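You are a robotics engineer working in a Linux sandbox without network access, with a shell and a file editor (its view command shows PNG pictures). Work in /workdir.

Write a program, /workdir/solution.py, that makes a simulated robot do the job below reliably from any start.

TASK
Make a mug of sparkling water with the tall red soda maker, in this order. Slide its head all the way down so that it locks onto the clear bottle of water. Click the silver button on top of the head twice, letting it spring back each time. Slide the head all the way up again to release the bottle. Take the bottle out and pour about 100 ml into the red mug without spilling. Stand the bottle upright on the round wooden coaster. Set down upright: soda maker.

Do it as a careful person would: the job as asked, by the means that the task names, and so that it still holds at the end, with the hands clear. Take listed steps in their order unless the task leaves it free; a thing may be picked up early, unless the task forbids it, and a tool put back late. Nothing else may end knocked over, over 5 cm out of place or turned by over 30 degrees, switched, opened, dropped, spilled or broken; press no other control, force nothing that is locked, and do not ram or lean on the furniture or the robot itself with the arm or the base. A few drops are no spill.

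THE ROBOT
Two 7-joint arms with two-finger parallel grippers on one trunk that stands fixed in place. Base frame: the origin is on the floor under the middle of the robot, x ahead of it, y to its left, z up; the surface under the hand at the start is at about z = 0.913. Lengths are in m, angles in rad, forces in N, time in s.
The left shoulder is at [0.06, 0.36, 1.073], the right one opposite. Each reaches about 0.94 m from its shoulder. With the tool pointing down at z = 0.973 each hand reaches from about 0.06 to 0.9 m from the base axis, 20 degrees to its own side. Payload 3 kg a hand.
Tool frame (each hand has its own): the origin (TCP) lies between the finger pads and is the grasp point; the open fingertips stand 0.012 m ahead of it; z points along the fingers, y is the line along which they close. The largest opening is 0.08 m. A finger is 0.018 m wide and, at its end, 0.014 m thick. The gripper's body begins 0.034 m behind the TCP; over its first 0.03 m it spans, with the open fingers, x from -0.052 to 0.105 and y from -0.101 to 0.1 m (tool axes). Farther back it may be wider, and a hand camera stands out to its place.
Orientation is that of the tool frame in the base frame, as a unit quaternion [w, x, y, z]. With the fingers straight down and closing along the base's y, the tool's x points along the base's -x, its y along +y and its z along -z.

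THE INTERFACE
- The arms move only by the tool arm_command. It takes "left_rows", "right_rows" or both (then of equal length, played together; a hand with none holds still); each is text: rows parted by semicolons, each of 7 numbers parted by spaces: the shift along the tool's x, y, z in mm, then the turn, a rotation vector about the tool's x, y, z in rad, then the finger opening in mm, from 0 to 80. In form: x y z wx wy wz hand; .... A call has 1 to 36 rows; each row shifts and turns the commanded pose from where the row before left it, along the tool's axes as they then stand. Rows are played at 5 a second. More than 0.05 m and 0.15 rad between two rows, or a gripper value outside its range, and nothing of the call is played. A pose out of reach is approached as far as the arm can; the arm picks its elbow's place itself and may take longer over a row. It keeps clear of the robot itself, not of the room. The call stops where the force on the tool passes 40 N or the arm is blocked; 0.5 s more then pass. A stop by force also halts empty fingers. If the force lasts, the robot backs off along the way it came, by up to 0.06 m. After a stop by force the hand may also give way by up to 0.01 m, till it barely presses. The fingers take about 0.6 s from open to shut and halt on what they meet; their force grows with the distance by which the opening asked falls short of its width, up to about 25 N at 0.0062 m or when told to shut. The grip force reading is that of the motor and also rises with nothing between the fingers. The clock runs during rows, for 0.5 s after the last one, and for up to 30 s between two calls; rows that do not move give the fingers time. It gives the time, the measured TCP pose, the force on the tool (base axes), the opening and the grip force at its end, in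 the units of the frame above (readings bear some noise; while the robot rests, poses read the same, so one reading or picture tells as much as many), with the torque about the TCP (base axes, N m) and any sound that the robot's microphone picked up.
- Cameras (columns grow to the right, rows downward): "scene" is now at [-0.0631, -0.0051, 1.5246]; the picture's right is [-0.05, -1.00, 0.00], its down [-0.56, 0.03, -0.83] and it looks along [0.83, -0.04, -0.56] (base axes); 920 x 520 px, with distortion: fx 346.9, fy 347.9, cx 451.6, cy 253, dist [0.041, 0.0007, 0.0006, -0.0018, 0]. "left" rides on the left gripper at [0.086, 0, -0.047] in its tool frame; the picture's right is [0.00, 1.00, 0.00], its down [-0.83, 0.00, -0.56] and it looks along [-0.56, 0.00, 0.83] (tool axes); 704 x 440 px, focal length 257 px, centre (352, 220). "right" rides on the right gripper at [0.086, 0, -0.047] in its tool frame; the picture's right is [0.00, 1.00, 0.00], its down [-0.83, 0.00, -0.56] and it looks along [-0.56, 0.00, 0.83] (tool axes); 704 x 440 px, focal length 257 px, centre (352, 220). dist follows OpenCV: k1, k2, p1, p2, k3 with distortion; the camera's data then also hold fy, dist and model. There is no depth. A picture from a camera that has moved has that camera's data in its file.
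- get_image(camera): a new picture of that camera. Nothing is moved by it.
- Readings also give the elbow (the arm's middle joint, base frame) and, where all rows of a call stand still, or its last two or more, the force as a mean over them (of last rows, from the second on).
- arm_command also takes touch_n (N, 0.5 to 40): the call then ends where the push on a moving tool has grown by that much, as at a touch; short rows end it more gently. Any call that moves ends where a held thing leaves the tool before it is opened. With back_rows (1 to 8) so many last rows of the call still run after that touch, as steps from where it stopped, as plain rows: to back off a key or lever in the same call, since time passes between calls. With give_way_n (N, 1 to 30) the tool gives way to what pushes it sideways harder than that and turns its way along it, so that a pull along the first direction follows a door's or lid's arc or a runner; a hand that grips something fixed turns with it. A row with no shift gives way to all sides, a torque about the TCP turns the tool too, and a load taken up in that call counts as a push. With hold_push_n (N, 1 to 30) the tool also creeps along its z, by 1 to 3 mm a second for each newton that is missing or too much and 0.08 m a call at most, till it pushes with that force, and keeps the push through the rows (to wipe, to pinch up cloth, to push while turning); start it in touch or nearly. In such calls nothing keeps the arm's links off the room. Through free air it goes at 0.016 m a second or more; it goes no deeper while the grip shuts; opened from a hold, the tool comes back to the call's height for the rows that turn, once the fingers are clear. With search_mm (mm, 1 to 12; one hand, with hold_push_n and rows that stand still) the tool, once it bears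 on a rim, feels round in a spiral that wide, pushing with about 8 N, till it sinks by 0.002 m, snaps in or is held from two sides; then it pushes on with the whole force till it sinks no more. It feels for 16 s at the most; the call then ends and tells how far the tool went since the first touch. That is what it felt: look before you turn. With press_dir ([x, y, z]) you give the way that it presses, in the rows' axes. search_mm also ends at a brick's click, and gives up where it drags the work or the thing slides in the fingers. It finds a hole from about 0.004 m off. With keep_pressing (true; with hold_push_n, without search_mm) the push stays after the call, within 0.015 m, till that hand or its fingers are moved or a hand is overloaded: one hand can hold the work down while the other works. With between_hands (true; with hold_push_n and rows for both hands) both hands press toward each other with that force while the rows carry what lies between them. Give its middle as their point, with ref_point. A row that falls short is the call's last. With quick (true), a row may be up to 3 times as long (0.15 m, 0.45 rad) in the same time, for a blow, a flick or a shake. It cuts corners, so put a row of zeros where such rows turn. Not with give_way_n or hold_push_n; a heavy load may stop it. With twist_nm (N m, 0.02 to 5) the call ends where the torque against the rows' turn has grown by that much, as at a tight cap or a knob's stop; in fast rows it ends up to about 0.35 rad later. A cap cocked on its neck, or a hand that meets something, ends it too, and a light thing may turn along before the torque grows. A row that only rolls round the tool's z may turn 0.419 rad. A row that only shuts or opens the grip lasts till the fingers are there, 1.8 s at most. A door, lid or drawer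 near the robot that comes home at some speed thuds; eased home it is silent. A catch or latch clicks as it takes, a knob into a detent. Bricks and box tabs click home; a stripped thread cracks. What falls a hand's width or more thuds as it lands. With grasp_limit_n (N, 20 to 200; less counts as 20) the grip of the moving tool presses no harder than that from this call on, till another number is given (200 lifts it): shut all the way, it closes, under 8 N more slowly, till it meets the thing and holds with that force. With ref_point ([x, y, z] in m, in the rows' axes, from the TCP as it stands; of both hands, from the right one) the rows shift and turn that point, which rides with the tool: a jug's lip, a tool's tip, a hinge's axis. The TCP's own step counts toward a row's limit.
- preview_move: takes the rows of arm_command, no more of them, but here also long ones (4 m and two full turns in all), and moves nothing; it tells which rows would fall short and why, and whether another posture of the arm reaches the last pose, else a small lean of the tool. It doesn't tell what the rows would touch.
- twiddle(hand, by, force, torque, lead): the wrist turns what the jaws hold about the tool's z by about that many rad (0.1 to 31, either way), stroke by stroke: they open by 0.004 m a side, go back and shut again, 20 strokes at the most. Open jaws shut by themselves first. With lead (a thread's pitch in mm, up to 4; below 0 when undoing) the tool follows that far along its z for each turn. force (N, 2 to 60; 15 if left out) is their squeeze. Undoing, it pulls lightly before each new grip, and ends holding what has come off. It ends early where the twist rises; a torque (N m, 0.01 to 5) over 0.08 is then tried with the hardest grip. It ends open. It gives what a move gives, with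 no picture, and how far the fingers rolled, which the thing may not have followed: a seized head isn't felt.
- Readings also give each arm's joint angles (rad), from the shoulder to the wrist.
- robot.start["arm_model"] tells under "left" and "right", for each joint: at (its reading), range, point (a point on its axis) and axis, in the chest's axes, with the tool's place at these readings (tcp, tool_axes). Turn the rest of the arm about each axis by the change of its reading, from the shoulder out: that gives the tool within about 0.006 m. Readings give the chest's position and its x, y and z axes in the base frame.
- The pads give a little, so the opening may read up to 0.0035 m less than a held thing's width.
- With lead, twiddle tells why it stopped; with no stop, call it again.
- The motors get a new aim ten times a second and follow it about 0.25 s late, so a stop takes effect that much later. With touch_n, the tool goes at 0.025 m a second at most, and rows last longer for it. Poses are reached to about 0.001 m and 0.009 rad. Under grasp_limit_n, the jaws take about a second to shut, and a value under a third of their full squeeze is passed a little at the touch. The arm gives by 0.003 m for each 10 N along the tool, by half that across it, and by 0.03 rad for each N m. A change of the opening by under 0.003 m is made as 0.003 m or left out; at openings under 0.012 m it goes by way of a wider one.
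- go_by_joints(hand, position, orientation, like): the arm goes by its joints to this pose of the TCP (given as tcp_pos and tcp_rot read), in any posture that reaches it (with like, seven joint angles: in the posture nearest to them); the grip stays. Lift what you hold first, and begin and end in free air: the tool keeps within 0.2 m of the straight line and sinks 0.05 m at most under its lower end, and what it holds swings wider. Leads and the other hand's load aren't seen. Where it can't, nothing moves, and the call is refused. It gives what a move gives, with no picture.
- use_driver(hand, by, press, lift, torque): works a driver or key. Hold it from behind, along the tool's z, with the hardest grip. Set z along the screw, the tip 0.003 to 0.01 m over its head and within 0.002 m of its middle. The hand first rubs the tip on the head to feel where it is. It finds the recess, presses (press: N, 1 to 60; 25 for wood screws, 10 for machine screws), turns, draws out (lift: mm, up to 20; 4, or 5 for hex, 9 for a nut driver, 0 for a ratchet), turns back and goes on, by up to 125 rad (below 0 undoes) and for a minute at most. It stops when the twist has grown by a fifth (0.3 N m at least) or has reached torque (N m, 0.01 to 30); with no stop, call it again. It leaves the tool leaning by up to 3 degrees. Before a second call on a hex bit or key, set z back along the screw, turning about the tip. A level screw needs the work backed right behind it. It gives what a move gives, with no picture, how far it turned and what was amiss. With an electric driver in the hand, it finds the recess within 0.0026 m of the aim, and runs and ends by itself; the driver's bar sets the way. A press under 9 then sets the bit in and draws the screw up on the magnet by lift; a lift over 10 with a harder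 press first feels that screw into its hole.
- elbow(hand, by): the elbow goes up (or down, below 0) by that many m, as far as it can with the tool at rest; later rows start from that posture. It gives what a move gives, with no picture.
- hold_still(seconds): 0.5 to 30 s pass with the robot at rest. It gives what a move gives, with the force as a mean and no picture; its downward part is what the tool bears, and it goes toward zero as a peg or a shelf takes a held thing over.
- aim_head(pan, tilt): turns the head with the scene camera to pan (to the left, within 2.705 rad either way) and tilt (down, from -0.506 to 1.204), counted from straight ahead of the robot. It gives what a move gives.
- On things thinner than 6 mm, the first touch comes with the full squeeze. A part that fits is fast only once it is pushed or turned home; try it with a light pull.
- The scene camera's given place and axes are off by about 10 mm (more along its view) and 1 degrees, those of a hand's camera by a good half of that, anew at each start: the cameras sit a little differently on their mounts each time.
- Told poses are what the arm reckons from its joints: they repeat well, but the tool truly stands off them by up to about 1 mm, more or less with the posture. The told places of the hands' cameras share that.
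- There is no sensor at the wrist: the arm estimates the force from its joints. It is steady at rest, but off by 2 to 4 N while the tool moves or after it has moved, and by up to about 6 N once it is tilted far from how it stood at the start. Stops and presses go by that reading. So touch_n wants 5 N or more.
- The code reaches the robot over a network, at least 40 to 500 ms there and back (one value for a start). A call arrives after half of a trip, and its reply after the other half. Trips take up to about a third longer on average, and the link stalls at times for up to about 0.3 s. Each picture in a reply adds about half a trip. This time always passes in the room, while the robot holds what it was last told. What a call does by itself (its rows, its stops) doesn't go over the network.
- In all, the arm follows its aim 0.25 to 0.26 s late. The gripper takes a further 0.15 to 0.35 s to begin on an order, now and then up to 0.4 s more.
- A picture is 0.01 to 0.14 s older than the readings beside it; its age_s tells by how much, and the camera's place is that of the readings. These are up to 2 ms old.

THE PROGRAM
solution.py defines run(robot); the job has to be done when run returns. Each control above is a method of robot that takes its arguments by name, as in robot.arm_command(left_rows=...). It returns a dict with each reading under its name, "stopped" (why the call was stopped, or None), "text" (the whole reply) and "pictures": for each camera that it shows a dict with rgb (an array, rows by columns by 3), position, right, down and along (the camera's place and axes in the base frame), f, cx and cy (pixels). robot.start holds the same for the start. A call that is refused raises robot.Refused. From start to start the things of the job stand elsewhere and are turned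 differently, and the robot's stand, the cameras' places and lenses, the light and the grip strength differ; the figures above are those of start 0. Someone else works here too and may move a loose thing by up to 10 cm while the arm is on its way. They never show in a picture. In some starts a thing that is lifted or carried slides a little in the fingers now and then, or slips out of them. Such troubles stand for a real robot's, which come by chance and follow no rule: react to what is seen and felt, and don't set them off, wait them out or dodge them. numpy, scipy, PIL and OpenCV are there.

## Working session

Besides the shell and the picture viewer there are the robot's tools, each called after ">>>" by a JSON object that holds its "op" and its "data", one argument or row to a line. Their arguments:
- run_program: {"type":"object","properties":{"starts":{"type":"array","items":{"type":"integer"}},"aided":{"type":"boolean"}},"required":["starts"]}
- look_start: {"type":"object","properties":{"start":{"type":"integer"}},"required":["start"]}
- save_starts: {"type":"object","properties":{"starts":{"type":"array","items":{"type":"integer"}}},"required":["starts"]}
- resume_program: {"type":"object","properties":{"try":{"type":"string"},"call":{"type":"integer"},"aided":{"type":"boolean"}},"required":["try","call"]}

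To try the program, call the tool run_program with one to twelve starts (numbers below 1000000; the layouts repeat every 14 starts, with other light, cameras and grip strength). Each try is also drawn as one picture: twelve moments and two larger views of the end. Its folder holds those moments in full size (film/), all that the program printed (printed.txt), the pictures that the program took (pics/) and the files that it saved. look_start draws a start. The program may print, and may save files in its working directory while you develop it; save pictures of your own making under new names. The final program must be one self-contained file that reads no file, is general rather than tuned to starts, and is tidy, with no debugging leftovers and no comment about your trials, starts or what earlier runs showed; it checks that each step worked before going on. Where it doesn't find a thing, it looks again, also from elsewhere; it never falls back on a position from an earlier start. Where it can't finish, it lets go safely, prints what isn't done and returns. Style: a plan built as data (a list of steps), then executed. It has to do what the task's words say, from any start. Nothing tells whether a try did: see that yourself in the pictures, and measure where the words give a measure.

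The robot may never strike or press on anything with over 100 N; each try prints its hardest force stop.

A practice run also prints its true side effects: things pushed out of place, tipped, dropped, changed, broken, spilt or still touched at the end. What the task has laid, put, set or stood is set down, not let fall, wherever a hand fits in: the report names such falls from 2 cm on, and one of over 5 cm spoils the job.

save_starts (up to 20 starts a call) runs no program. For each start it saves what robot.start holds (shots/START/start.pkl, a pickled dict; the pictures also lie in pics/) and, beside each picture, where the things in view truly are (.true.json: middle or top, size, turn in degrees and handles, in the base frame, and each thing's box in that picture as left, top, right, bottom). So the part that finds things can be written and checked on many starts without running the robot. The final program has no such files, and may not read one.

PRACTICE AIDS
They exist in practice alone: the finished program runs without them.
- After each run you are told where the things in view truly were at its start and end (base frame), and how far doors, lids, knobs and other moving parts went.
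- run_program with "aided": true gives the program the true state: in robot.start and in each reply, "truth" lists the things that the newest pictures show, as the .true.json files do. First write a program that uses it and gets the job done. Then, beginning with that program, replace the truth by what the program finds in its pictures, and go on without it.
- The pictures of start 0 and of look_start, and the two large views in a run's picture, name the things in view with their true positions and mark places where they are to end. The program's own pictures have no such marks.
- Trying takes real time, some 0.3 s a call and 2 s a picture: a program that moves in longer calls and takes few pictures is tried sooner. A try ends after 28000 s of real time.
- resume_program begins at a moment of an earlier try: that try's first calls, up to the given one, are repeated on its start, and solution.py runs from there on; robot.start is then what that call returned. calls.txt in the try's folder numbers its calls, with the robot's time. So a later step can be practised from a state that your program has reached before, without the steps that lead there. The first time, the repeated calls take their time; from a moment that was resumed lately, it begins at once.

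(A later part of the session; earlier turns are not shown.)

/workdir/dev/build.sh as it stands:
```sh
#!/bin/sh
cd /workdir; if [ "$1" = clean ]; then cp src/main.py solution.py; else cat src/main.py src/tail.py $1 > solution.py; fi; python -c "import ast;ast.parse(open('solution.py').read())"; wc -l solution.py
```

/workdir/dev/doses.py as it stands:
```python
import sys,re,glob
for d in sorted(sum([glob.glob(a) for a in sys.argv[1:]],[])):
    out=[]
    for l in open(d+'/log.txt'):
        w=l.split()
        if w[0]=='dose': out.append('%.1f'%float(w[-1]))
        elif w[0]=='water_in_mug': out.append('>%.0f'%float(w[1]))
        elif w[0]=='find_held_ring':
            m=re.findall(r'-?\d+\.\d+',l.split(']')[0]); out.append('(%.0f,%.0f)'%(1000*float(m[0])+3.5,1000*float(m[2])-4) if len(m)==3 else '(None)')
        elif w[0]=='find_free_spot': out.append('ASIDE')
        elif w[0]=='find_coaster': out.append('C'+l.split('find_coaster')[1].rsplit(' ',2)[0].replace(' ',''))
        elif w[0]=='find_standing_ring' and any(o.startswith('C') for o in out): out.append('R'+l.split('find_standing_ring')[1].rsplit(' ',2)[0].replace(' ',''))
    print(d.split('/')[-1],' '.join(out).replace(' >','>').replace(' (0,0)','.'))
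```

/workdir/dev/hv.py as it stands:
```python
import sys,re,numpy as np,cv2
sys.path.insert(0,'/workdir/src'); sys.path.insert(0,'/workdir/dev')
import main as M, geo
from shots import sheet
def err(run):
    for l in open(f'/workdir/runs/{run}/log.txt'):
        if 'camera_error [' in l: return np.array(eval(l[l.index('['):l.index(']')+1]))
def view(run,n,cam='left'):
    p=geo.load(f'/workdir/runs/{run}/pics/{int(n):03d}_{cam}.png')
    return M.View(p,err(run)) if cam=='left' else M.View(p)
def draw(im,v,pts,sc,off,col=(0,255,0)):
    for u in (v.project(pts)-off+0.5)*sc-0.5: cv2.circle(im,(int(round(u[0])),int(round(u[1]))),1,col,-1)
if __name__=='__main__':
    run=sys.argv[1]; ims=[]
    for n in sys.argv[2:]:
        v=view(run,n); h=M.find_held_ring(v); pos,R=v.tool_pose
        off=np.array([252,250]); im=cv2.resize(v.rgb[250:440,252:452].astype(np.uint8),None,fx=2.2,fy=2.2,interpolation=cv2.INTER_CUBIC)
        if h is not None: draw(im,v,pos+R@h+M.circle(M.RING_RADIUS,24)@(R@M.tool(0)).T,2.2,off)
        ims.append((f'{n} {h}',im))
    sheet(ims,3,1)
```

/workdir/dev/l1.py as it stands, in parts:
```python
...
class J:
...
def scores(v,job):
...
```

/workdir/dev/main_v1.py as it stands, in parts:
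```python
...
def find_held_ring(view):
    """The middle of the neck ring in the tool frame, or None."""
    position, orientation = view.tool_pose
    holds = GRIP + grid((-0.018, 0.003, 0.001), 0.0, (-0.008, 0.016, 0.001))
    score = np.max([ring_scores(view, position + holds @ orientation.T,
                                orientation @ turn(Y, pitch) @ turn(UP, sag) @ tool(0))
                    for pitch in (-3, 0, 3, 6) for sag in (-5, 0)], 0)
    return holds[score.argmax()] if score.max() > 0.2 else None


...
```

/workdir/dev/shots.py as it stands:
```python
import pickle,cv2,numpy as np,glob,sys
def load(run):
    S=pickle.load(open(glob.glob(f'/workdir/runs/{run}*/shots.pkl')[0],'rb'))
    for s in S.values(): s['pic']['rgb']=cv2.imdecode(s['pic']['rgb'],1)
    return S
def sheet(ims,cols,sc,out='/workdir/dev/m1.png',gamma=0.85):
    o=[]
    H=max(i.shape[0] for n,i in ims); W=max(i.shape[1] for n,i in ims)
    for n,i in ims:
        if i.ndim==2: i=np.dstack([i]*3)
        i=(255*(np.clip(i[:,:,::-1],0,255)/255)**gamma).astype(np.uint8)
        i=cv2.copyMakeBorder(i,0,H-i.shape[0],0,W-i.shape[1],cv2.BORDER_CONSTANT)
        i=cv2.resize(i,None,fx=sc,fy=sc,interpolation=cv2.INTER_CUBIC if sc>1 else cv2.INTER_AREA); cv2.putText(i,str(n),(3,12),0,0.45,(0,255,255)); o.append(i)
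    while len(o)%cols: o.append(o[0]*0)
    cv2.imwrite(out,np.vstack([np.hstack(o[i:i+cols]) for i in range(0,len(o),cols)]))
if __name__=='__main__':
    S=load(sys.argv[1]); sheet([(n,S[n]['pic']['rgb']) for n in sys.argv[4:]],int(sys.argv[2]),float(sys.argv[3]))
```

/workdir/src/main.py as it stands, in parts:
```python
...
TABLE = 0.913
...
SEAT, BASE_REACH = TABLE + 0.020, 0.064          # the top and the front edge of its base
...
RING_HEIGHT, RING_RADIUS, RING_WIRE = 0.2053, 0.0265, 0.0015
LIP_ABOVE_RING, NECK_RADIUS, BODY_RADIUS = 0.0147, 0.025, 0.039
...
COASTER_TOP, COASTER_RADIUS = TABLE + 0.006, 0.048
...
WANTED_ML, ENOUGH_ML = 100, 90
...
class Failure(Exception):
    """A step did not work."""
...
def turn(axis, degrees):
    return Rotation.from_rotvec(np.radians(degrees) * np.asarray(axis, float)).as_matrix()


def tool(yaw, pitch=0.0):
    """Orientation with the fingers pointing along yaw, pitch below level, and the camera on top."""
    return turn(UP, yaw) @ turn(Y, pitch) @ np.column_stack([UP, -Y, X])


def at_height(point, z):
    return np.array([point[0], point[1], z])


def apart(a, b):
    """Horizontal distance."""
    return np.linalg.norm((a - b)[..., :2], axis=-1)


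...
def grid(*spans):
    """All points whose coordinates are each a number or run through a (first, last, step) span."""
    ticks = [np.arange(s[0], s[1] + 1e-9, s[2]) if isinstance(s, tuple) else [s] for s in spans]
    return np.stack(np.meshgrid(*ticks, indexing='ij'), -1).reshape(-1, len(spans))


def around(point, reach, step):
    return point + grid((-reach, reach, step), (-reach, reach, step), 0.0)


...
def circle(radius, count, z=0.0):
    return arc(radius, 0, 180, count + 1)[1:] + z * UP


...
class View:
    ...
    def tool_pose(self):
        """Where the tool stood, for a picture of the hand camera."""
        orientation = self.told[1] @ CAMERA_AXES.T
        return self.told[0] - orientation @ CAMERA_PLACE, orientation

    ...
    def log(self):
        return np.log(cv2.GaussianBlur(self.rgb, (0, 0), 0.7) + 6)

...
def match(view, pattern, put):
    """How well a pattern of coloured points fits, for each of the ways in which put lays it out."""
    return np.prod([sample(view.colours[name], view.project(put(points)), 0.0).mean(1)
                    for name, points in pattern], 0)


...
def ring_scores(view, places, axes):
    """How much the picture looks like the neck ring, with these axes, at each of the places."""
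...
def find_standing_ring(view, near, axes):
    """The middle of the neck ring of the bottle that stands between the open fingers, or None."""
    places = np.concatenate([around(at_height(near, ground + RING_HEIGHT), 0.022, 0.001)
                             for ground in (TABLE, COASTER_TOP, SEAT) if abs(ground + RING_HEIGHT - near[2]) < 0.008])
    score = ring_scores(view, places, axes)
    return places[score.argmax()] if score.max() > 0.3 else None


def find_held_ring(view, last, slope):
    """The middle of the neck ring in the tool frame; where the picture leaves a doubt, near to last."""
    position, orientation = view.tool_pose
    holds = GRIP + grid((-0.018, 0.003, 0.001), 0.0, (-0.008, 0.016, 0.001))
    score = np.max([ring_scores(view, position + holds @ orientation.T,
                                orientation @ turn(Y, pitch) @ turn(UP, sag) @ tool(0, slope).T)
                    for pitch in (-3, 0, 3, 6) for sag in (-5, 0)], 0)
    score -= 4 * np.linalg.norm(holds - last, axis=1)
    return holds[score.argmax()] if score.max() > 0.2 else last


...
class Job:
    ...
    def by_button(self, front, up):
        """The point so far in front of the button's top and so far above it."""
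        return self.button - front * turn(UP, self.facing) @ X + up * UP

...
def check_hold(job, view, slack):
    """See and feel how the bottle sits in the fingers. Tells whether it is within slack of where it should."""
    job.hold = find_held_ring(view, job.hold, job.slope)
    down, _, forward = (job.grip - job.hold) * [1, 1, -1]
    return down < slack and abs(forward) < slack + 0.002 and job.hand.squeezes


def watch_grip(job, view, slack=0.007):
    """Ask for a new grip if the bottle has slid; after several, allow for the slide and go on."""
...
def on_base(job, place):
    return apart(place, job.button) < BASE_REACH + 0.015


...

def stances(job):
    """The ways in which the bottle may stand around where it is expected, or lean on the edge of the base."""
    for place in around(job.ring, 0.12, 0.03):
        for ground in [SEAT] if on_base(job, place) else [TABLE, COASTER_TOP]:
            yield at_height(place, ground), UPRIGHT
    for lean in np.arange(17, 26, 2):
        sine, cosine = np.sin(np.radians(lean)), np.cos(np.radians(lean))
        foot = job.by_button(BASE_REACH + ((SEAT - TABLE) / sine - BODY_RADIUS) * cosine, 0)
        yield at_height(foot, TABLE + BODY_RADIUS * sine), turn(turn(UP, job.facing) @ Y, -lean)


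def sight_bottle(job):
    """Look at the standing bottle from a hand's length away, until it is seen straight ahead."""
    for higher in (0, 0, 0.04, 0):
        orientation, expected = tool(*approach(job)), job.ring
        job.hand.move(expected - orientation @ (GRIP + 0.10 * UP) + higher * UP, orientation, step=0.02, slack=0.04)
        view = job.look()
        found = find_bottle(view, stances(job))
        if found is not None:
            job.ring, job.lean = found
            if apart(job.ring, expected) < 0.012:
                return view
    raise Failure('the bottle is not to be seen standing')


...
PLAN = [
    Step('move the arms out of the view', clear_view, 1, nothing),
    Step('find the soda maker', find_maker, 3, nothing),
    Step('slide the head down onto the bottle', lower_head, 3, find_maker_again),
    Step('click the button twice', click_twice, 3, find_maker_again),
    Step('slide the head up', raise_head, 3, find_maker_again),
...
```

```bash
cd /workdir; ls runs/030_start14/pics | grep left.png | sed -n '9,18p' | tr '\n' ' '; python - <<'E'
import sys,glob; sys.path.insert(0,'/workdir/dev')
from hv import *
ns=sorted(int(f.split('/')[-1][:3]) for f in glob.glob('runs/030_start14/pics/*_left.png'))
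ns=[n for n in ns if 55<n<72]
ims=[]
for n in ns:
    v=view('030_start14',n); off=np.array([222,220]); im=cv2.resize(v.rgb[220:440,222:482].astype(np.uint8),None,fx=1.6,fy=1.6,interpolation=cv2.INTER_CUBIC)
    pos,R=v.tool_pose; draw(im,v,pos+R@M.GRIP+M.circle(M.RING_RADIUS,24),1.6,off); ims.append((n,im))
sheet(ims,3,1,gamma=0.7)
E
```

```text
052_left.png 062_left.png 065_left.png 069_left.png 078_left.png 083_left.png 092_left.png 095_left.png 097_left.png 104_left.png 
```

View /workdir/dev/m1.png

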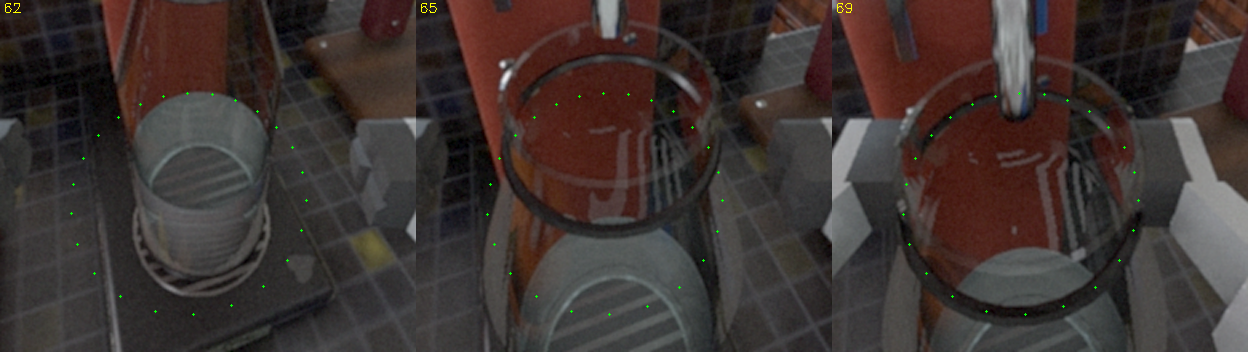

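```bash
cd /workdir; python - <<'E'
import sys,glob; sys.path.insert(0,'/workdir/dev')
from hv import *
ims=[]
for n in (78,83):
    v=view('030_start14',n); off=np.array([222,220]); im=cv2.resize(v.rgb[220:440,222:482].astype(np.uint8),None,fx=1.6,fy=1.6,interpolation=cv2.INTER_CUBIC)
    pos,R=v.tool_pose; draw(im,v,pos+R@M.GRIP+M.circle(M.RING_RADIUS,24),1.6,off); ims.append((n,im))
sheet(ims,2,1,gamma=0.7)
E
```

```text
(no output)
```

View /workdir/dev/m1.png

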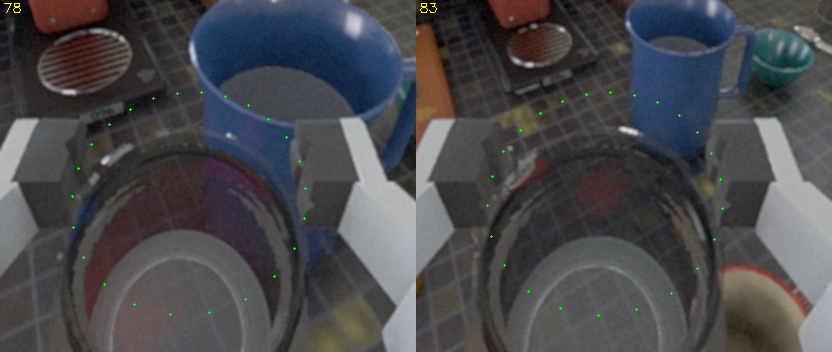

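```bash
cd /workdir; cat > dev/l2.py <<'E'
import sys,glob,re; sys.path.insert(0,'/workdir/dev')
from hv import *
from multiprocessing import Pool
X,Y,UP=np.eye(3)
def sc(v,slope,zlo=-0.016):
    pos,R=v.tool_pose
    holds = M.GRIP + M.grid((-0.018, 0.003, 0.001), 0.0, (zlo, 0.016, 0.001))
    s=np.max([M.ring_scores(v, pos + holds @ R.T, R @ M.turn(Y, p) @ M.turn(UP, g) @ M.tool(0, slope).T) for p in (-3,0,3,6) for g in (-5,0)],0)
    return round(float(s.max()),2), np.round((holds[s.argmax()]-M.GRIP)*1000).astype(int)[[0,2]].tolist()
def held_pics(run):
    # left pictures in order, paired with the log's finder lines
    ns=sorted(int(f.split('/')[-1][:3]) for f in glob.glob(f'/workdir/runs/{run}/pics/*_left.png'))[1:]
    out=[]
    for n in ns:
        v=view(run,n); pos,R=v.tool_pose
        # shut on the neck? white finger edge test is costly; use the log instead
        out.append((n,v))
    return out
def gaps(run):
    L=[l for l in open(f'/workdir/runs/{run}/log.txt')]
    P=[];last=None
    for l in L:
        m=re.match(r'^[\d.]+ (\S*) (\[.*?\]) F \[.*?\] ([\d.]+)',l)
        if m: last=(m.group(1),np.array(eval(m.group(2))),float(m.group(3)))
        if 'find_held_ring' in l: P.append(last)
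    return P
def work(run):
    P=gaps(run); res=[]; used=set()
    pics=held_pics(run)
    for who,p,g in P:
        c=[(n,v) for n,v in pics if n not in used and np.linalg.norm(v.tool_pose[0]-p)<0.0012]
        if not c or g<0.046: continue
        n,v=c[0]; used.add(n); R=v.tool_pose[1]
        if -R[2,2]>0.3: continue
        res.append((run,n,R[2,0]>0.95,[sc(v,s) for s in (0,10,20)]))
    return res
if __name__=='__main__':
    runs=[r.split('/')[-1] for r in sorted(glob.glob('/workdir/runs/027*')+glob.glob('/workdir/runs/030*')+glob.glob('/workdir/runs/022*'))]
    R=sum(Pool(6).map(work,runs),[])
    import pickle; pickle.dump(R,open('/workdir/dev/l2.pkl','wb'))
    for up in (True,False):
        S=np.array([r[3][0][0] for r in R if r[2]==up]); print(up,len(S),np.percentile(S,[0,2,5,10,25,50,90]))
    for r in R:
        if r[2] and (r[3][0][0]<0.27 or max(r[3][1][0],r[3][2][0])>r[3][0][0]): print(r)
E
nproc; time python dev/l2.py
```

```text
2
True 81 [0.32 0.36 0.37 0.39 0.41 0.43 0.47]
False 110 [0.34   0.42   0.4245 0.43   0.46   0.49   0.54  ]
real	1m37.216s
user	3m8.333s
sys	0m2.593s
```

```bash
cd /workdir; python - <<'E'
import sys,pickle; sys.path.insert(0,'/workdir/dev')
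from l2 import *
R=pickle.load(open('dev/l2.pkl','rb'))
for r in R:
    if r[0]=='030_start14' and r[2]: print(r)
print([ (r[0][-2:],r[1],r[3][0]) for r in R if abs(r[3][0][1][1])>3 or r[3][0][1][0]<-5])
for n in (78,83):
    v=view('030_start14',n); print(n,[sc(v,s,-0.02) for s in (-10,0,10,20,30)])
E
```

```text
('030_start14', 69, np.True_, [(0.47, [0, 0]), (0.41, [1, 0]), (0.38, [3, 0])])
('030_start14', 78, np.True_, [(0.36, [-13, -12]), (0.35, [-14, -12]), (0.33, [-15, -14])])
('030_start14', 83, np.True_, [(0.32, [-10, -12]), (0.31, [-13, -12]), (0.3, [-11, -12])])
('030_start14', 109, np.True_, [(0.44, [0, 1]), (0.36, [-5, 3]), (0.37, [3, 1])])
('030_start14', 114, np.True_, [(0.51, [0, 1]), (0.39, [3, 1]), (0.39, [3, 1])])
('030_start14', 117, np.True_, [(0.46, [0, 1]), (0.38, [-5, 3]), (0.36, [-12, 6])])
('030_start14', 149, np.True_, [(0.39, [0, 0]), (0.36, [-4, 2]), (0.33, [-8, 4])])
[('29', 73, (0.43, [-7, 1])), ('29', 130, (0.52, [-14, 2])), ('32', 76, (0.48, [-7, -1])), ('32', 78, (0.46, [-7, -1])), ('32', 93, (0.48, [-8, -1])), ('43', 79, (0.4, [-8, 1])), ('47', 73, (0.47, [-7, 1])), ('14', 78, (0.36, [-13, -12])), ('14', 83, (0.32, [-10, -12])), ('18', 69, (0.43, [-10, -1])), ('26', 71, (0.51, [-8, 1])), ('26', 130, (0.51, [-12, 0]))]
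78 [(0.33, [-12, -10]), (0.36, [-13, -12]), (0.35, [-14, -12]), (0.33, [-15, -14]), (0.35, [-14, -15])]
83 [(0.3, [-9, -10]), (0.31, [-13, -12]), (0.31, [-13, -12]), (0.3, [-11, -12]), (0.31, [-14, -16])]
```

```bash
cd /workdir; python - <<'E'
p='/workdir/src/main.py'; s=open(p).read()
def rep(a,b,n=1):
    global s
    assert s.count(a)==n,(a,s.count(a)); s=s.replace(a,b)
rep('''"""The middle of the neck ring in the tool frame; where the picture leaves a doubt, near to last."""''','''"""The middle of the neck ring in the tool frame, or None; where the picture leaves a doubt, near to last."""''')
rep("(-0.018, 0.003, 0.001), 0.0, (-0.008, 0.016, 0.001))","(-0.018, 0.003, 0.001), 0.0, (-0.014, 0.014, 0.001))")
rep("if score.max() > 0.2 else last","if score.max() > 0.2 else None")
rep("""    job.hold = find_held_ring(view, job.hold, job.slope)
    down, _, forward = (job.grip - job.hold) * [1, 1, -1]
""","""    hold = find_held_ring(view, job.hold, job.slope)
    if hold is None:
        return False
    job.hold = hold
    down, _, forward = (job.grip - hold) * [1, 1, -1]
""")
open(p,'w').write(s)
p='/workdir/dev/h_drop.py'; s=open(p).read()
import re
s=re.sub(r"_F = \{.*\}","_F = {1:0.08, 5:0.08, 3:0.09, 12:0.085, 9:0.085, 2:0.06, 4:0.075, 10:0.075, 8:0.085, 13:0.095, 0:0.07, 6:0.07, 7:0.08, 11:0.1}",s)
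open(p,'w').write(s)
E
dev/build.sh dev/h_drop.py
```

```text
1132 solution.py
```

>>> {"op": "run_program", "data": {
  "starts": [22,17,26,14,27,19],
  "aided": true
}}

```text
start 22: the program ran to its end; ended at 225 s after 161 calls; force stops 0; side effects: none; picture: runs/031_start22/film.png
truly, at the start (base frame, m): soda maker head middle [0.786, 0.03, 1.266], slid to 0.0 (shut 0.0, open 0.083); soda maker button middle [0.78, 0.03, 1.297], slid to -0.0 (shut 0.0, open 0.004); soda maker bottle middle [0.78, 0.03, 1.043], turned -90.0 degrees; mug middle [0.261, -0.131, 0.961], turned -75.0 degrees; coaster middle [0.301, 0.347, 0.916], turned 151.0 degrees; coffee mill hopper middle [0.81, -0.22, 1.171], turned -90.0 degrees; coffee mill crank middle [0.81, -0.348, 1.038], turned to -0.0 degrees (shut 0.0, open 360.0); coffee bean jar middle [0.62, -0.46, 0.973], turned -90.0 degrees; grounds cup middle [0.57, -0.25, 0.938], turned -90.0 degrees; teaspoon middle [0.558, -0.37, 0.918], turned -82.0 degrees; ground coffee glass middle [0.76, -0.43, 0.951], turned -90.0 degrees; mug middle [0.529, -0.593, 0.961], turned -130.0 degrees; water pitcher middle [0.564, -0.087, 0.998], turned -110.0 degrees; coffee mill middle [0.83, -0.227, 1.029], turned -90.0 degrees
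truly, at the end (base frame, m): soda maker head middle [0.786, 0.03, 1.266], slid to 0.0002 (shut 0.0, open 0.083); soda maker button middle [0.78, 0.03, 1.297], slid to -0.0 (shut 0.0, open 0.004); soda maker bottle middle [0.301, 0.346, 1.029], turned 8.0 degrees; mug middle [0.261, -0.131, 0.961], turned -75.0 degrees; coaster middle [0.301, 0.347, 0.916], turned 151.0 degrees; citrus press lever middle [0.822, 0.26, 1.316], turned to -75.0 degrees (shut -75.0, open 0.0)
truly, parts that move: soda maker head slides from 0 (shut) to 83 (open) mm: 0 at the start, 0 to 83 on the way, 0.2 at the end; soda maker button slides from 0 (shut) to 4 (open) mm: -0 at the start, -0 to 4 on the way, -0 at the end; coffee mill crank turns from 0 (shut) to 360 (open) degrees: -0 at the start, -0 to -0 on the way, -0 at the end; citrus press lever turns from -75 (shut) to 0 (open) degrees: -75 at the start, -75 to -75 on the way, -75 at the end; waffle iron switch turns from 0 (shut) to 38 (open) degrees: 0 at the start, 0 to 0 on the way, 0 at the end
Trouble with "take the bottle out": the arm was stopped: test drop at 0.085.
The mug holds about 99 ml.
Done.

start 17: the program ran to its end; ended at 226 s after 167 calls; force stops 0; side effects: none; picture: runs/031_start17/film.png
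truly, at the start (base frame, m): soda maker head middle [0.786, 0.23, 1.266], slid to 0.0 (shut 0.0, open 0.083); soda maker button middle [0.78, 0.23, 1.297], slid to -0.0 (shut 0.0, open 0.004); soda maker bottle middle [0.78, 0.23, 1.043], turned -90.0 degrees; mug middle [0.392, 0.078, 0.961], turned 169.0 degrees; coaster middle [0.431, 0.328, 0.916], turned 172.0 degrees; mug middle [0.529, -0.393, 0.961], turned -130.0 degrees; coffee bean jar middle [0.62, -0.26, 0.973], turned -90.0 degrees; sponge middle [0.67, -0.4, 0.929]; coffee mill crank middle [0.81, -0.148, 1.038], turned to -0.0 degrees (shut 0.0, open 360.0); ground coffee glass middle [0.76, -0.23, 0.951], turned -90.0 degrees; teaspoon middle [0.558, -0.17, 0.918], turned -82.0 degrees; coffee mill hopper middle [0.81, -0.02, 1.171], turned -90.0 degrees
truly, at the end (base frame, m): soda maker head middle [0.786, 0.23, 1.266], slid to 0.0002 (shut 0.0, open 0.083); soda maker button middle [0.78, 0.23, 1.297], slid to -0.0 (shut 0.0, open 0.004); soda maker bottle middle [0.431, 0.328, 1.029], turned -40.0 degrees; mug middle [0.392, 0.078, 0.961], turned 169.0 degrees; coaster middle [0.431, 0.328, 0.916], turned 172.0 degrees; citrus press lever middle [0.822, 0.46, 1.316], turned to -75.0 degrees (shut -75.0, open 0.0); press glass middle [0.56, 0.36, 0.956], turned -90.0 degrees
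truly, parts that move: soda maker head slides from 0 (shut) to 83 (open) mm: 0 at the start, 0 to 83 on the way, 0.2 at the end; soda maker button slides from 0 (shut) to 4 (open) mm: -0 at the start, -0 to 3.7 on the way, -0 at the end; coffee mill crank turns from 0 (shut) to 360 (open) degrees: -0 at the start, -0 to -0 on the way, -0 at the end; citrus press lever turns from -75 (shut) to 0 (open) degrees: -75 at the start, -75 to -75 on the way, -75 at the end
Trouble with "take the bottle out": the arm was stopped: test drop at 0.09.
The mug holds about 92 ml.
Done.

start 26: the program ran to its end; ended at 191 s after 122 calls; force stops 0; side effects: none; picture: runs/031_start26/film.png
truly, at the start (base frame, m): soda maker head middle [0.786, -0.17, 1.266], slid to 0.0 (shut 0.0, open 0.083); soda maker button middle [0.78, -0.17, 1.297], slid to -0.0 (shut 0.0, open 0.004); soda maker bottle middle [0.78, -0.17, 1.043], turned -90.0 degrees; mug middle [0.418, -0.091, 0.961], turned 0.0 degrees; coaster middle [0.368, 0.04, 0.916], turned 3.0 degrees; batter jug middle [0.541, 0.443, 0.973], turned -120.0 degrees; waffle iron lid middle [0.768, 0.36, 0.995], turned to -0.0 degrees (shut 0.0, open 100.0); waffle iron switch middle [0.634, 0.339, 0.935], turned to 0.0 degrees (shut 0.0, open 38.0); citrus press lever middle [0.822, 0.06, 1.316], turned to -75.0 degrees (shut -75.0, open 0.0); lemon half middle [0.54, 0.25, 0.931], turned -90.0 degrees; water filter tap middle [0.774, 0.63, 1.094], turned to -0.0 degrees (shut 0.0, open 38.0); waffle iron middle [0.772, 0.36, 0.945], turned -90.0 degrees; water glass middle [0.57, 0.6, 0.963], turned -90.0 degrees; orange half middle [0.56, 0.16, 0.931], turned -90.0 degrees; filter tank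 middle [0.883, 0.63, 1.158], turned -90.0 degrees
truly, at the end (base frame, m): soda maker head middle [0.786, -0.17, 1.266], slid to 0.0001 (shut 0.0, open 0.083); soda maker bottle middle [0.653, -0.171, 1.029], turned -86.0 degrees; mug middle [0.418, -0.091, 0.961], turned 0.0 degrees; coaster middle [0.368, 0.04, 0.916], turned 3.0 degrees; citrus press lever middle [0.822, 0.06, 1.316], turned to -75.0 degrees (shut -75.0, open 0.0); water pitcher middle [0.564, -0.287, 0.998], turned -110.0 degrees; press glass middle [0.56, -0.04, 0.956], turned -90.0 degrees; coffee mill hopper middle [0.81, -0.42, 1.171], turned -90.0 degrees; soda maker middle [0.83, -0.17, 1.113], turned -90.0 degrees
truly, parts that move: soda maker head slides from 0 (shut) to 83 (open) mm: 0 at the start, 0 to 83 on the way, 0.1 at the end; soda maker button slides from 0 (shut) to 4 (open) mm: -0 at the start, -0 to 4 on the way, -0 at the end; waffle iron lid turns from 0 (shut) to 100 (open) degrees: -0 at the start, -0 to -0 on the way, -0 at the end; waffle iron switch turns from 0 (shut) to 38 (open) degrees: 0 at the start, 0 to 0 on the way, 0 at the end; citrus press lever turns from -75 (shut) to 0 (open) degrees: -75 at the start, -75 to -75 on the way, -75 at the end; water filter tap turns from 0 (shut) to 38 (open) degrees: -0 at the start, -0 to -0 on the way, -0 at the end; coffee mill crank turns from 0 (shut) to 360 (open) degrees: -0 at the start, -0 to -0 on the way, -0 at the end
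Trouble with "take the bottle out": the arm was stopped: test drop at 0.085.
Trouble with "take the bottle out": the bottle is not to be seen standing.
Trouble with "take the bottle out": the bottle is not to be seen standing.
Trouble with "take the bottle out": the bottle is not to be seen standing.
Not done: take the bottle out; pour about 100 ml into the mug; stand the bottle on the coaster; take the hand away and see that the soda maker stands upright.

start 14: the program ran to its end; ended at 217 s after 160 calls; force stops 0; side effects: none; picture: runs/031_start14/film.png
truly, at the start (base frame, m): soda maker head middle [0.786, -0.17, 1.266], slid to 0.0 (shut 0.0, open 0.083); soda maker button middle [0.78, -0.17, 1.297], slid to -0.0 (shut 0.0, open 0.004); soda maker bottle middle [0.78, -0.17, 1.043], turned -90.0 degrees; mug middle [0.342, -0.189, 0.961], turned -87.0 degrees; coaster middle [0.415, 0.179, 0.916], turned -32.0 degrees; batter jug middle [0.54, 0.444, 0.973], turned -120.0 degrees; waffle iron lid middle [0.768, 0.36, 0.995], turned to -0.0 degrees (shut 0.0, open 100.0); waffle iron switch middle [0.634, 0.339, 0.935], turned to 0.0 degrees (shut 0.0, open 38.0); citrus press lever middle [0.822, 0.06, 1.316], turned to -75.0 degrees (shut -75.0, open 0.0); lemon half middle [0.54, 0.25, 0.931], turned -90.0 degrees; water filter tap middle [0.774, 0.63, 1.094], turned to -0.0 degrees (shut 0.0, open 38.0); waffle iron middle [0.771, 0.36, 0.945], turned -90.0 degrees; water glass middle [0.57, 0.6, 0.963], turned -90.0 degrees; orange half middle [0.56, 0.16, 0.931], turned -90.0 degrees; filter tank middle [0.883, 0.63, 1.158], turned -90.0 degrees
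truly, at the end (base frame, m): soda maker head middle [0.786, -0.17, 1.266], slid to 0.0001 (shut 0.0, open 0.083); soda maker button middle [0.78, -0.17, 1.297], slid to -0.0 (shut 0.0, open 0.004); soda maker bottle middle [0.416, 0.179, 1.029], turned 4.0 degrees; mug middle [0.342, -0.189, 0.961], turned -87.0 degrees; coaster middle [0.415, 0.179, 0.916], turned -32.0 degrees; batter jug middle [0.54, 0.444, 0.973], turned -120.0 degrees; citrus press lever middle [0.822, 0.06, 1.316], turned to -75.0 degrees (shut -75.0, open 0.0)
truly, parts that move: soda maker head slides from 0 (shut) to 83 (open) mm: 0 at the start, 0 to 83 on the way, 0.1 at the end; soda maker button slides from 0 (shut) to 4 (open) mm: -0 at the start, -0 to 4 on the way, -0 at the end; waffle iron lid turns from 0 (shut) to 100 (open) degrees: -0 at the start, -0 to -0 on the way, -0 at the end; waffle iron switch turns from 0 (shut) to 38 (open) degrees: 0 at the start, 0 to 0 on the way, 0 at the end; citrus press lever turns from -75 (shut) to 0 (open) degrees: -75 at the start, -75 to -75 on the way, -75 at the end; water filter tap turns from 0 (shut) to 38 (open) degrees: -0 at the start, -0 to -0 on the way, -0 at the end; coffee mill crank turns from 0 (shut) to 360 (open) degrees: -0 at the start, -0 to -0 on the way, -0 at the end
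Trouble with "take the bottle out": the arm was stopped: test drop at 0.07.
Trouble with "pour about 100 ml into the mug": the bottle has slid in the fingers.
The mug holds about 99 ml.
Done.

start 27: the program ran to its end; ended at 308 s after 207 calls; force stops 0; side effects: none; picture: runs/031_start27/film.png
truly, at the start (base frame, m): soda maker head middle [0.836, 0.08, 1.266], slid to 0.0 (shut 0.0, open 0.083); soda maker button middle [0.83, 0.08, 1.297], slid to -0.0 (shut 0.0, open 0.004); soda maker bottle middle [0.83, 0.08, 1.043], turned -90.0 degrees; mug middle [0.423, -0.173, 0.961], turned 18.0 degrees; coaster middle [0.465, 0.073, 0.916], turned 76.0 degrees; coffee bean jar middle [0.67, -0.41, 0.973], turned -90.0 degrees; coffee mill hopper middle [0.86, -0.17, 1.171], turned -90.0 degrees; mug middle [0.579, -0.543, 0.961], turned -130.0 degrees; teaspoon middle [0.608, -0.32, 0.918], turned -82.0 degrees; coffee mill crank middle [0.86, -0.298, 1.038], turned to -0.0 degrees (shut 0.0, open 360.0); grounds cup middle [0.62, -0.2, 0.938], turned -90.0 degrees; ground coffee glass middle [0.81, -0.38, 0.951], turned -90.0 degrees; sponge middle [0.72, -0.55, 0.929]
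truly, at the end (base frame, m): soda maker head middle [0.836, 0.08, 1.266], slid to 0.0002 (shut 0.0, open 0.083); soda maker button middle [0.83, 0.08, 1.297], slid to -0.0 (shut 0.0, open 0.004); soda maker bottle middle [0.469, 0.073, 1.029], turned -102.0 degrees; mug middle [0.423, -0.173, 0.961], turned 18.0 degrees; coaster middle [0.465, 0.073, 0.916], turned 76.0 degrees; citrus press lever middle [0.872, 0.31, 1.316], turned to -75.0 degrees (shut -75.0, open 0.0)
truly, parts that move: soda maker head slides from 0 (shut) to 83 (open) mm: 0 at the start, 0 to 83 on the way, 0.2 at the end; soda maker button slides from 0 (shut) to 4 (open) mm: -0 at the start, -0 to 3.6 on the way, -0 at the end; coffee mill crank turns from 0 (shut) to 360 (open) degrees: -0 at the start, -0 to -0 on the way, -0 at the end; citrus press lever turns from -75 (shut) to 0 (open) degrees: -75 at the start, -75 to -75 on the way, -75 at the end
Trouble with "take the bottle out": the arm was stopped: test drop at 0.095.
Trouble with "pour about 100 ml into the mug": the bottle has slid in the fingers.
The mug holds about 108 ml.
Done.

start 19: the program ran to its end; ended at 235 s after 156 calls; force stops 0; side effects: none; picture: runs/031_start19/film.png
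truly, at the start (base frame, m): soda maker head middle [0.786, -0.07, 1.266], slid to 0.0 (shut 0.0, open 0.083); soda maker button middle [0.78, -0.07, 1.297], slid to -0.0 (shut 0.0, open 0.004); soda maker bottle middle [0.78, -0.07, 1.043], turned -90.0 degrees; mug middle [0.303, -0.231, 0.961], turned 175.0 degrees; coaster middle [0.254, -0.019, 0.916], turned -155.0 degrees; citrus press lever middle [0.822, 0.16, 1.316], turned to -75.0 degrees (shut -75.0, open 0.0); waffle iron lid middle [0.768, 0.46, 0.995], turned to -0.0 degrees (shut 0.0, open 100.0); lemon half middle [0.54, 0.35, 0.931], turned -90.0 degrees; waffle iron switch middle [0.634, 0.439, 0.935], turned to 0.0 degrees (shut 0.0, open 38.0); batter jug middle [0.54, 0.544, 0.973], turned -120.0 degrees; orange half middle [0.56, 0.26, 0.931], turned -90.0 degrees; orange half middle [0.55, 0.17, 0.931], turned -90.0 degrees; waffle iron middle [0.771, 0.46, 0.945], turned -90.0 degrees
truly, at the end (base frame, m): soda maker head middle [0.786, -0.07, 1.266], slid to 0.0001 (shut 0.0, open 0.083); soda maker button middle [0.78, -0.07, 1.297], slid to -0.0 (shut 0.0, open 0.004); soda maker bottle middle [0.252, -0.018, 1.029], turned -71.0 degrees; mug middle [0.303, -0.231, 0.961], turned 175.0 degrees; coaster middle [0.254, -0.019, 0.916], turned -155.0 degrees; citrus press lever middle [0.822, 0.16, 1.316], turned to -75.0 degrees (shut -75.0, open 0.0)
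truly, parts that move: soda maker head slides from 0 (shut) to 83 (open) mm: 0 at the start, 0 to 83 on the way, 0.1 at the end; soda maker button slides from 0 (shut) to 4 (open) mm: -0 at the start, -0 to 3.7 on the way, -0 at the end; citrus press lever turns from -75 (shut) to 0 (open) degrees: -75 at the start, -75 to -75 on the way, -75 at the end; waffle iron lid turns from 0 (shut) to 100 (open) degrees: -0 at the start, -0 to -0 on the way, -0 at the end; waffle iron switch turns from 0 (shut) to 38 (open) degrees: 0 at the start, 0 to 0 on the way, 0 at the end; coffee mill crank turns from 0 (shut) to 360 (open) degrees: -0 at the start, -0 to -0 on the way, -0 at the end
Trouble with "take the bottle out": the arm was stopped: test drop at 0.08.
Trouble with "pour about 100 ml into the mug": the bottle has slid in the fingers.
The mug holds about 110 ml.
Done.
```

```bash
cd /workdir/runs; f(){ sed -n '/TEST DROP/,$p' $1/log.txt | cut -c1-130 | sed 's/take_bottle>pick_up>//; s/pour>pick_up>//; s/>_dplay//' ; }; for s in 22 17 26 27; do echo $s; f 031_start$s | grep -E "TEST|find_bottle|grasp>grip.*0\.0[45]|find_standing|find_held" | head -9; done; grep -l leant 031*/printed.txt; python ../dev/doses.py '031*' | cut -c1-330; cd ..; python - <<'E'
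import sys,glob; sys.path.insert(0,'/workdir/dev')
from l1 import *
run='031_start26'; ims=[]
for f in sorted(glob.glob(f'/workdir/runs/{run}/pics/*_left.png')):
    n=int(f.split('/')[-1][:3])
    if n==0: continue
    v=view(run,n); pos,R=v.tool_pose
    if not (-R[2,2]>0.42 and pos[2]<1.26) or len(ims)>=4: continue
    job=J(); job.button=np.array([0.78,-0.17,M.BUTTON_TOP]); job.ring=pos+R@(0.1*M.UP)
    print(n,*scores(v,job)); ims.append((n,cv2.resize(v.rgb[170:370,250:480].astype(np.uint8),None,fx=2.4,fy=2.4,interpolation=cv2.INTER_CUBIC)))
sheet([ims[0],ims[2]],2,1,gamma=0.7)
E
```

```text
22
TEST DROP 8 0.085 [0.641 0.03  1.151] 0.0
    find_bottle ([0.6208, 0.0352, 1.1186], 21) 0.8s 
    find_bottle ([0.6208, 0.0332, 1.1186], 21) 1.0s 
    find_standing_ring [0.6208, 0.0312, 1.1243] 0.2s 
109.7 lift>grasp>grip [0.6168, 0.0313, 1.1324] F [-2.0, -4.0, 1.0] 0.0498 29.6 
    find_held_ring [-0.0145, 0.0, 0.004] 0.3s 
    find_standing_ring [0.5999, 0.0215, 1.1183] 0.2s 
    find_standing_ring [0.5959, 0.0215, 1.1183] 0.2s 
124.4 lift>grasp>grip [0.5961, 0.0216, 1.1265] F [-1.0, -2.0, 4.0] 0.0494 30.1 
17
TEST DROP 3 0.09 [0.64  0.228 1.151] 0.0
    find_bottle ([0.6199, 0.2297, 1.1198], 19) 1.2s 
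    find_bottle None 1.0s 
    find_bottle ([0.6185, 0.2316, 1.1172], 23) 1.1s 
    find_standing_ring [0.6195, 0.2276, 1.1243] 0.2s 
110.3 lift>grasp>grip [0.6165, 0.2288, 1.1319] F [5.0, 1.0, 1.0] 0.05 42.8 
    find_held_ring [-0.0125, 0.0, 0.005] 0.3s 
    find_standing_ring [0.3422, 0.1931, 1.1183] 0.3s 
    find_bottle ([0.3422, 0.1931, 1.1183], 0) 0.9s 
26
TEST DROP 12 0.085 [ 0.653 -0.171  1.154] 0.0
    find_bottle ([0.6225, -0.1707, 1.1172], 23) 1.0s 
    find_bottle None 0.8s 
    find_bottle None 0.7s 
    find_bottle None 0.7s 
    find_bottle None 0.9s 
    find_bottle None 1.0s 
    find_bottle None 0.7s 
    find_bottle None 1.1s 
27
TEST DROP 13 0.095 [0.692 0.08  1.152] 0.0
    find_bottle ([0.6702, 0.0815, 1.1172], 23) 0.8s 
    find_bottle None 1.1s 
    find_bottle ([0.6722, 0.0835, 1.1172], 23) 1.0s 
    find_standing_ring [0.6702, 0.0795, 1.1243] 0.2s 
121.1 lift>grasp>grip [0.6668, 0.0796, 1.1316] F [1.0, -2.0, 2.0] 0.0505 24.1 
    find_held_ring [-0.0205, 0.0, 0.006] 0.3s 
    find_standing_ring [0.6623, 0.0771, 1.1183] 0.2s 
    find_standing_ring [0.6613, 0.0761, 1.1183] 0.2s 
031_start14 (1,0) (-12,-13) ASIDE (-1,0) (-2,0) (-2,0) (-2,-1) (0,-2) 80.0>0 (0,-2) 82.0>0 (0,-2) 84.0>0 (0,-2) 86.0>35 (0,-2) 88.0>99 (-2,-1) C[0.4167,0.1805,0.919] R[0.4088,0.1744,1.1243] C[0.4165,0.1798,0.919] R[0.4088,0.1744,1.1243]. R[0.4169,0.1785,1.1243] C[0.4168,0.1798,0.919]
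031_start17 (0,0) (-9,1) ASIDE (0,1) (0,1) (0,1) (-1,1) (-1,1) 80.0>0 (-1,1) 82.0>0 (-1,1) 84.0>0 (-1,1) 86.0>28 (-1,1) 88.0>92 (0,1) C[0.4309,0.3295,0.919] R[0.4409,0.3442,1.1243] C[0.4311,0.3296,0.919] R[0.4419,0.3442,1.1243] (-1,0) R[0.4312,0.3282,1.1243] C[0.431,0.3298,0.919]
031_start19 (-1,1) (-14,-9) ASIDE.. (-1,1). (-1,0) 80.0>0 (-1,0) 82.0>0 (-1,0) 84.0>10 (-1,0) 86.0>58 (-1,0) 87.2>110 (-2,1) C[0.2566,-0.0175,0.919] R[0.2538,-0.0176,1.1243] C[0.257,-0.0174,0.919]
031_start22 (0,2) (-11,0) (-6,1) ASIDE (-1,1) (-1,1) (-1,1) (-1,1) (0,1) 80.0>0 (1,0) 82.0>0 (-1,1) 84.0>26 (-1,1) 86.0>87 (-1,1) 85.5>99 (-1,1) C[0.301,0.3478,0.919] R[0.3014,0.3454,1.1243] C[0.3003,0.3481,0.919]
031_start26 (-1,1)
031_start27 (0,0) (-17,2) (-4,1) ASIDE (2,-1) (2,-1) (2,-1) (-4,0) (0,-1) 80.0>0 (3,1) 82.0>0 (1,0) 84.0>0 (1,0) 86.0>0 (-10,4) ASIDE (1,0) (1,0) (1,0) (-3,0) (-4,0) 80.0>0 (-7,1) 82.0>0 (-7,1) 84.0>10 (-4,0) 86.0>60 (-4,0) 87.1>108 (-7,1) C[0.467,0.0735,0.919] R[0.47,0.0728,1.1243] C[0.4675,0.0736,0.919]
92 (0.58, 0, [0.669, -0.194, 1.124], [0.1, 0.92, 0.72]) (0.69, 23, [0.621, -0.17, 1.117], [0.89, 0.62, 0.55])
95 (0.49, 0, [0.702, -0.2, 1.138], [0.14, 0.58, 0.76]) (0.63, 23, [0.621, -0.174, 1.117], [0.69, 0.6, 0.6])
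97 (0.55, 0, [0.698, -0.192, 1.138], [0.06, 0.88, 0.71]) (0.65, 23, [0.621, -0.174, 1.117], [0.82, 0.62, 0.51])
99 (0.49, 0, [0.702, -0.2, 1.138], [0.14, 0.58, 0.76]) (0.63, 23, [0.621, -0.174, 1.117], [0.68, 0.6, 0.6])
```

View /workdir/dev/m1.png

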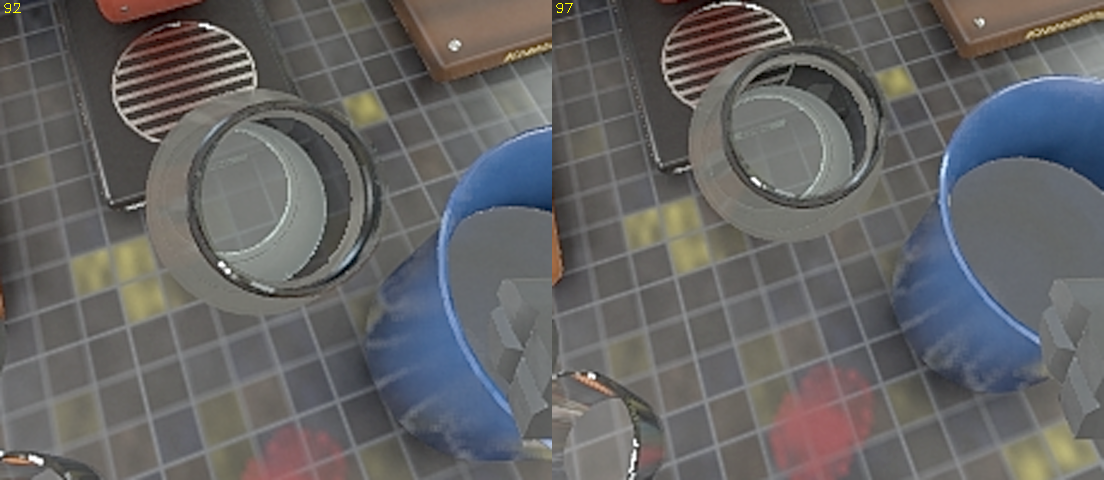

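```bash
cd /workdir; python - <<'E'
p='/workdir/src/main.py'; s=open(p).read()
def rep(a,b,n=1):
    global s
    assert s.count(a)==n,(a,s.count(a)); s=s.replace(a,b)
rep('''    """The middle of the neck ring of the bottle that stands between the open fingers, or None."""
    places = np.concatenate([around(at_height(near, ground + RING_HEIGHT), 0.022, 0.001)
                             for ground in (TABLE, COASTER_TOP, SEAT) if abs(ground + RING_HEIGHT - near[2]) < 0.008])
''','''    """The middle of the neck ring of the bottle between the open fingers, at the height of near, or None."""
    places = around(near, 0.022, 0.001)
''')
a=s.index("def stances("); b=s.index("def sight_bottle(")
s=s[:a]+'''def stances(job):
    """The ways in which the bottle may stand around where it is expected, or lean on the edge of the base."""
    for place in around(job.ring, 0.12, 0.03):
        yield at_height(place, SEAT if on_base(job, place) else TABLE), UPRIGHT
        if apart(place, job.coaster) < 0.06:
            yield at_height(place, COASTER_TOP), UPRIGHT
    for lean, askew in grid((17, 25, 2), (-20, 20, 10)):
        sine, cosine = np.sin(np.radians(lean)), np.cos(np.radians(lean))
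        foot = job.by_button(BASE_REACH + ((SEAT - TABLE) / sine - BODY_RADIUS) * cosine, 0)
        yield at_height(foot, TABLE + BODY_RADIUS * sine), turn(turn(UP, job.facing + askew) @ Y, -lean)


'''+s[b:]
open(p,'w').write(s)
E
cat > dev/l3.py <<'E'
import sys,glob; sys.path.insert(0,'/workdir/dev')
from l1 import *
for run,ax in (('031_start26',(0.78,-0.17)),('031_start17',(0.78,0.23)),('031_start27',(0.83,0.08)),('031_start22',(0.78,0.03)),('030_start15',(0.78,-0.07))):
  k=0
  for f in sorted(glob.glob(f'/workdir/runs/{run}/pics/*_left.png')):
    n=int(f.split('/')[-1][:3])
    if n==0: continue
    v=view(run,n); pos,R=v.tool_pose
    if not (-R[2,2]>0.40 and 1.16<pos[2]<1.26 and M.apart(pos,np.array([*ax,0]))<0.33) or k>=3: continue
    k+=1; job=J(); job.button=np.array([*ax,M.BUTTON_TOP]); job.ring=pos+R@(0.1*M.UP); job.coaster=np.zeros(3)
    print(run,n,*scores(v,job))
E
python dev/l3.py
```

```text
031_start26 92 (0.56, 0, [0.673, -0.186, 1.118], [0.07, 0.8, 0.82]) (0.71, 23, [0.62, -0.17, 1.117], [0.9, 0.69, 0.53])
031_start26 95 (0.49, 0, [0.702, -0.2, 1.138], [0.14, 0.58, 0.76]) (0.63, 23, [0.622, -0.17, 1.117], [0.69, 0.7, 0.49])
031_start26 97 (0.55, 0, [0.698, -0.192, 1.138], [0.06, 0.88, 0.71]) (0.78, 25, [0.619, -0.169, 1.116], [0.89, 0.75, 0.71])
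031_start17 89 (0.53, 0, [0.676, 0.241, 1.118], [-0.09, 0.86, 0.83]) (0.81, 17, [0.623, 0.226, 1.121], [0.85, 0.81, 0.78])
031_start17 92 (0.46, 0, [0.71, 0.248, 1.138], [-0.02, 0.61, 0.79]) (0.64, 21, [0.619, 0.23, 1.119], [0.7, 0.62, 0.59])
031_start17 94 (0.55, 0, [0.694, 0.246, 1.138], [0.06, 0.8, 0.78]) (0.82, 21, [0.622, 0.225, 1.119], [0.84, 0.78, 0.84])
031_start27 91 (0.55, 0, [0.729, 0.089, 1.118], [-0.08, 0.86, 0.87]) (0.78, 17, [0.671, 0.078, 1.121], [0.87, 0.63, 0.85])
031_start27 94 (0.5, 0, [0.76, 0.097, 1.138], [-0.03, 0.73, 0.8]) (0.7, 23, [0.674, 0.078, 1.117], [0.8, 0.63, 0.66])
031_start27 96 (0.58, 0, [0.746, 0.098, 1.138], [0.04, 0.82, 0.87]) (0.83, 21, [0.674, 0.077, 1.119], [0.84, 0.79, 0.85])
031_start22 91 (0.62, 0, [0.677, 0.055, 1.118], [0.2, 0.8, 0.86]) (0.83, 21, [0.622, 0.027, 1.119], [0.89, 0.83, 0.76])
031_start22 94 (0.5, 0, [0.688, 0.023, 1.118], [0.36, 0.45, 0.67]) (0.67, 21, [0.621, 0.034, 1.119], [0.69, 0.64, 0.69])
030_start15 91 (0.78, 0, [0.666, -0.068, 1.118], [0.58, 0.85, 0.93]) (0.69, 19, [0.621, -0.062, 1.12], [0.53, 0.8, 0.74])
030_start15 94 (0.74, 0, [0.666, -0.068, 1.118], [0.62, 0.69, 0.92]) (0.63, 17, [0.627, -0.064, 1.121], [0.57, 0.69, 0.62])
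030_start15 96 (0.71, 0, [0.665, -0.068, 1.118], [0.51, 0.66, 0.94]) (0.6, 19, [0.623, -0.062, 1.12], [0.59, 0.64, 0.56])
```

```bash
cd /workdir; cat > dev/h_lost.py <<'E'

# ---- practice only: falsify the remembered places, to exercise the recovery
_cl, _fm, _n = carry_low, fill_mug, []
def carry_low(job, place):
    r = _cl(job, place)
    if not _n:
        _n.append(1)
        if job.button[1] > 0.2: job.mug = job.mug + [-0.06, -0.08, 0]; job.coaster = job.coaster + [-0.08, -0.06, 0]
        elif job.button[1] > 0.0: job.mug = job.mug + [0.05, 0.19, 0]; job.coaster = job.coaster + [0.0, -0.055, 0]
    return r
def fill_mug(job):
    if job.button[1] < 0 and job.poured > 10: raise Failure('test failure')
    if job.button[1] < 0:
        global ENOUGH_ML; ENOUGH_ML = 10; _fm(job); raise Failure('test failure')
    _fm(job)
PLAN[6] = PLAN[6]._replace(tries=3)
E
dev/build.sh dev/h_lost.py
```

```text
1121 solution.py
```

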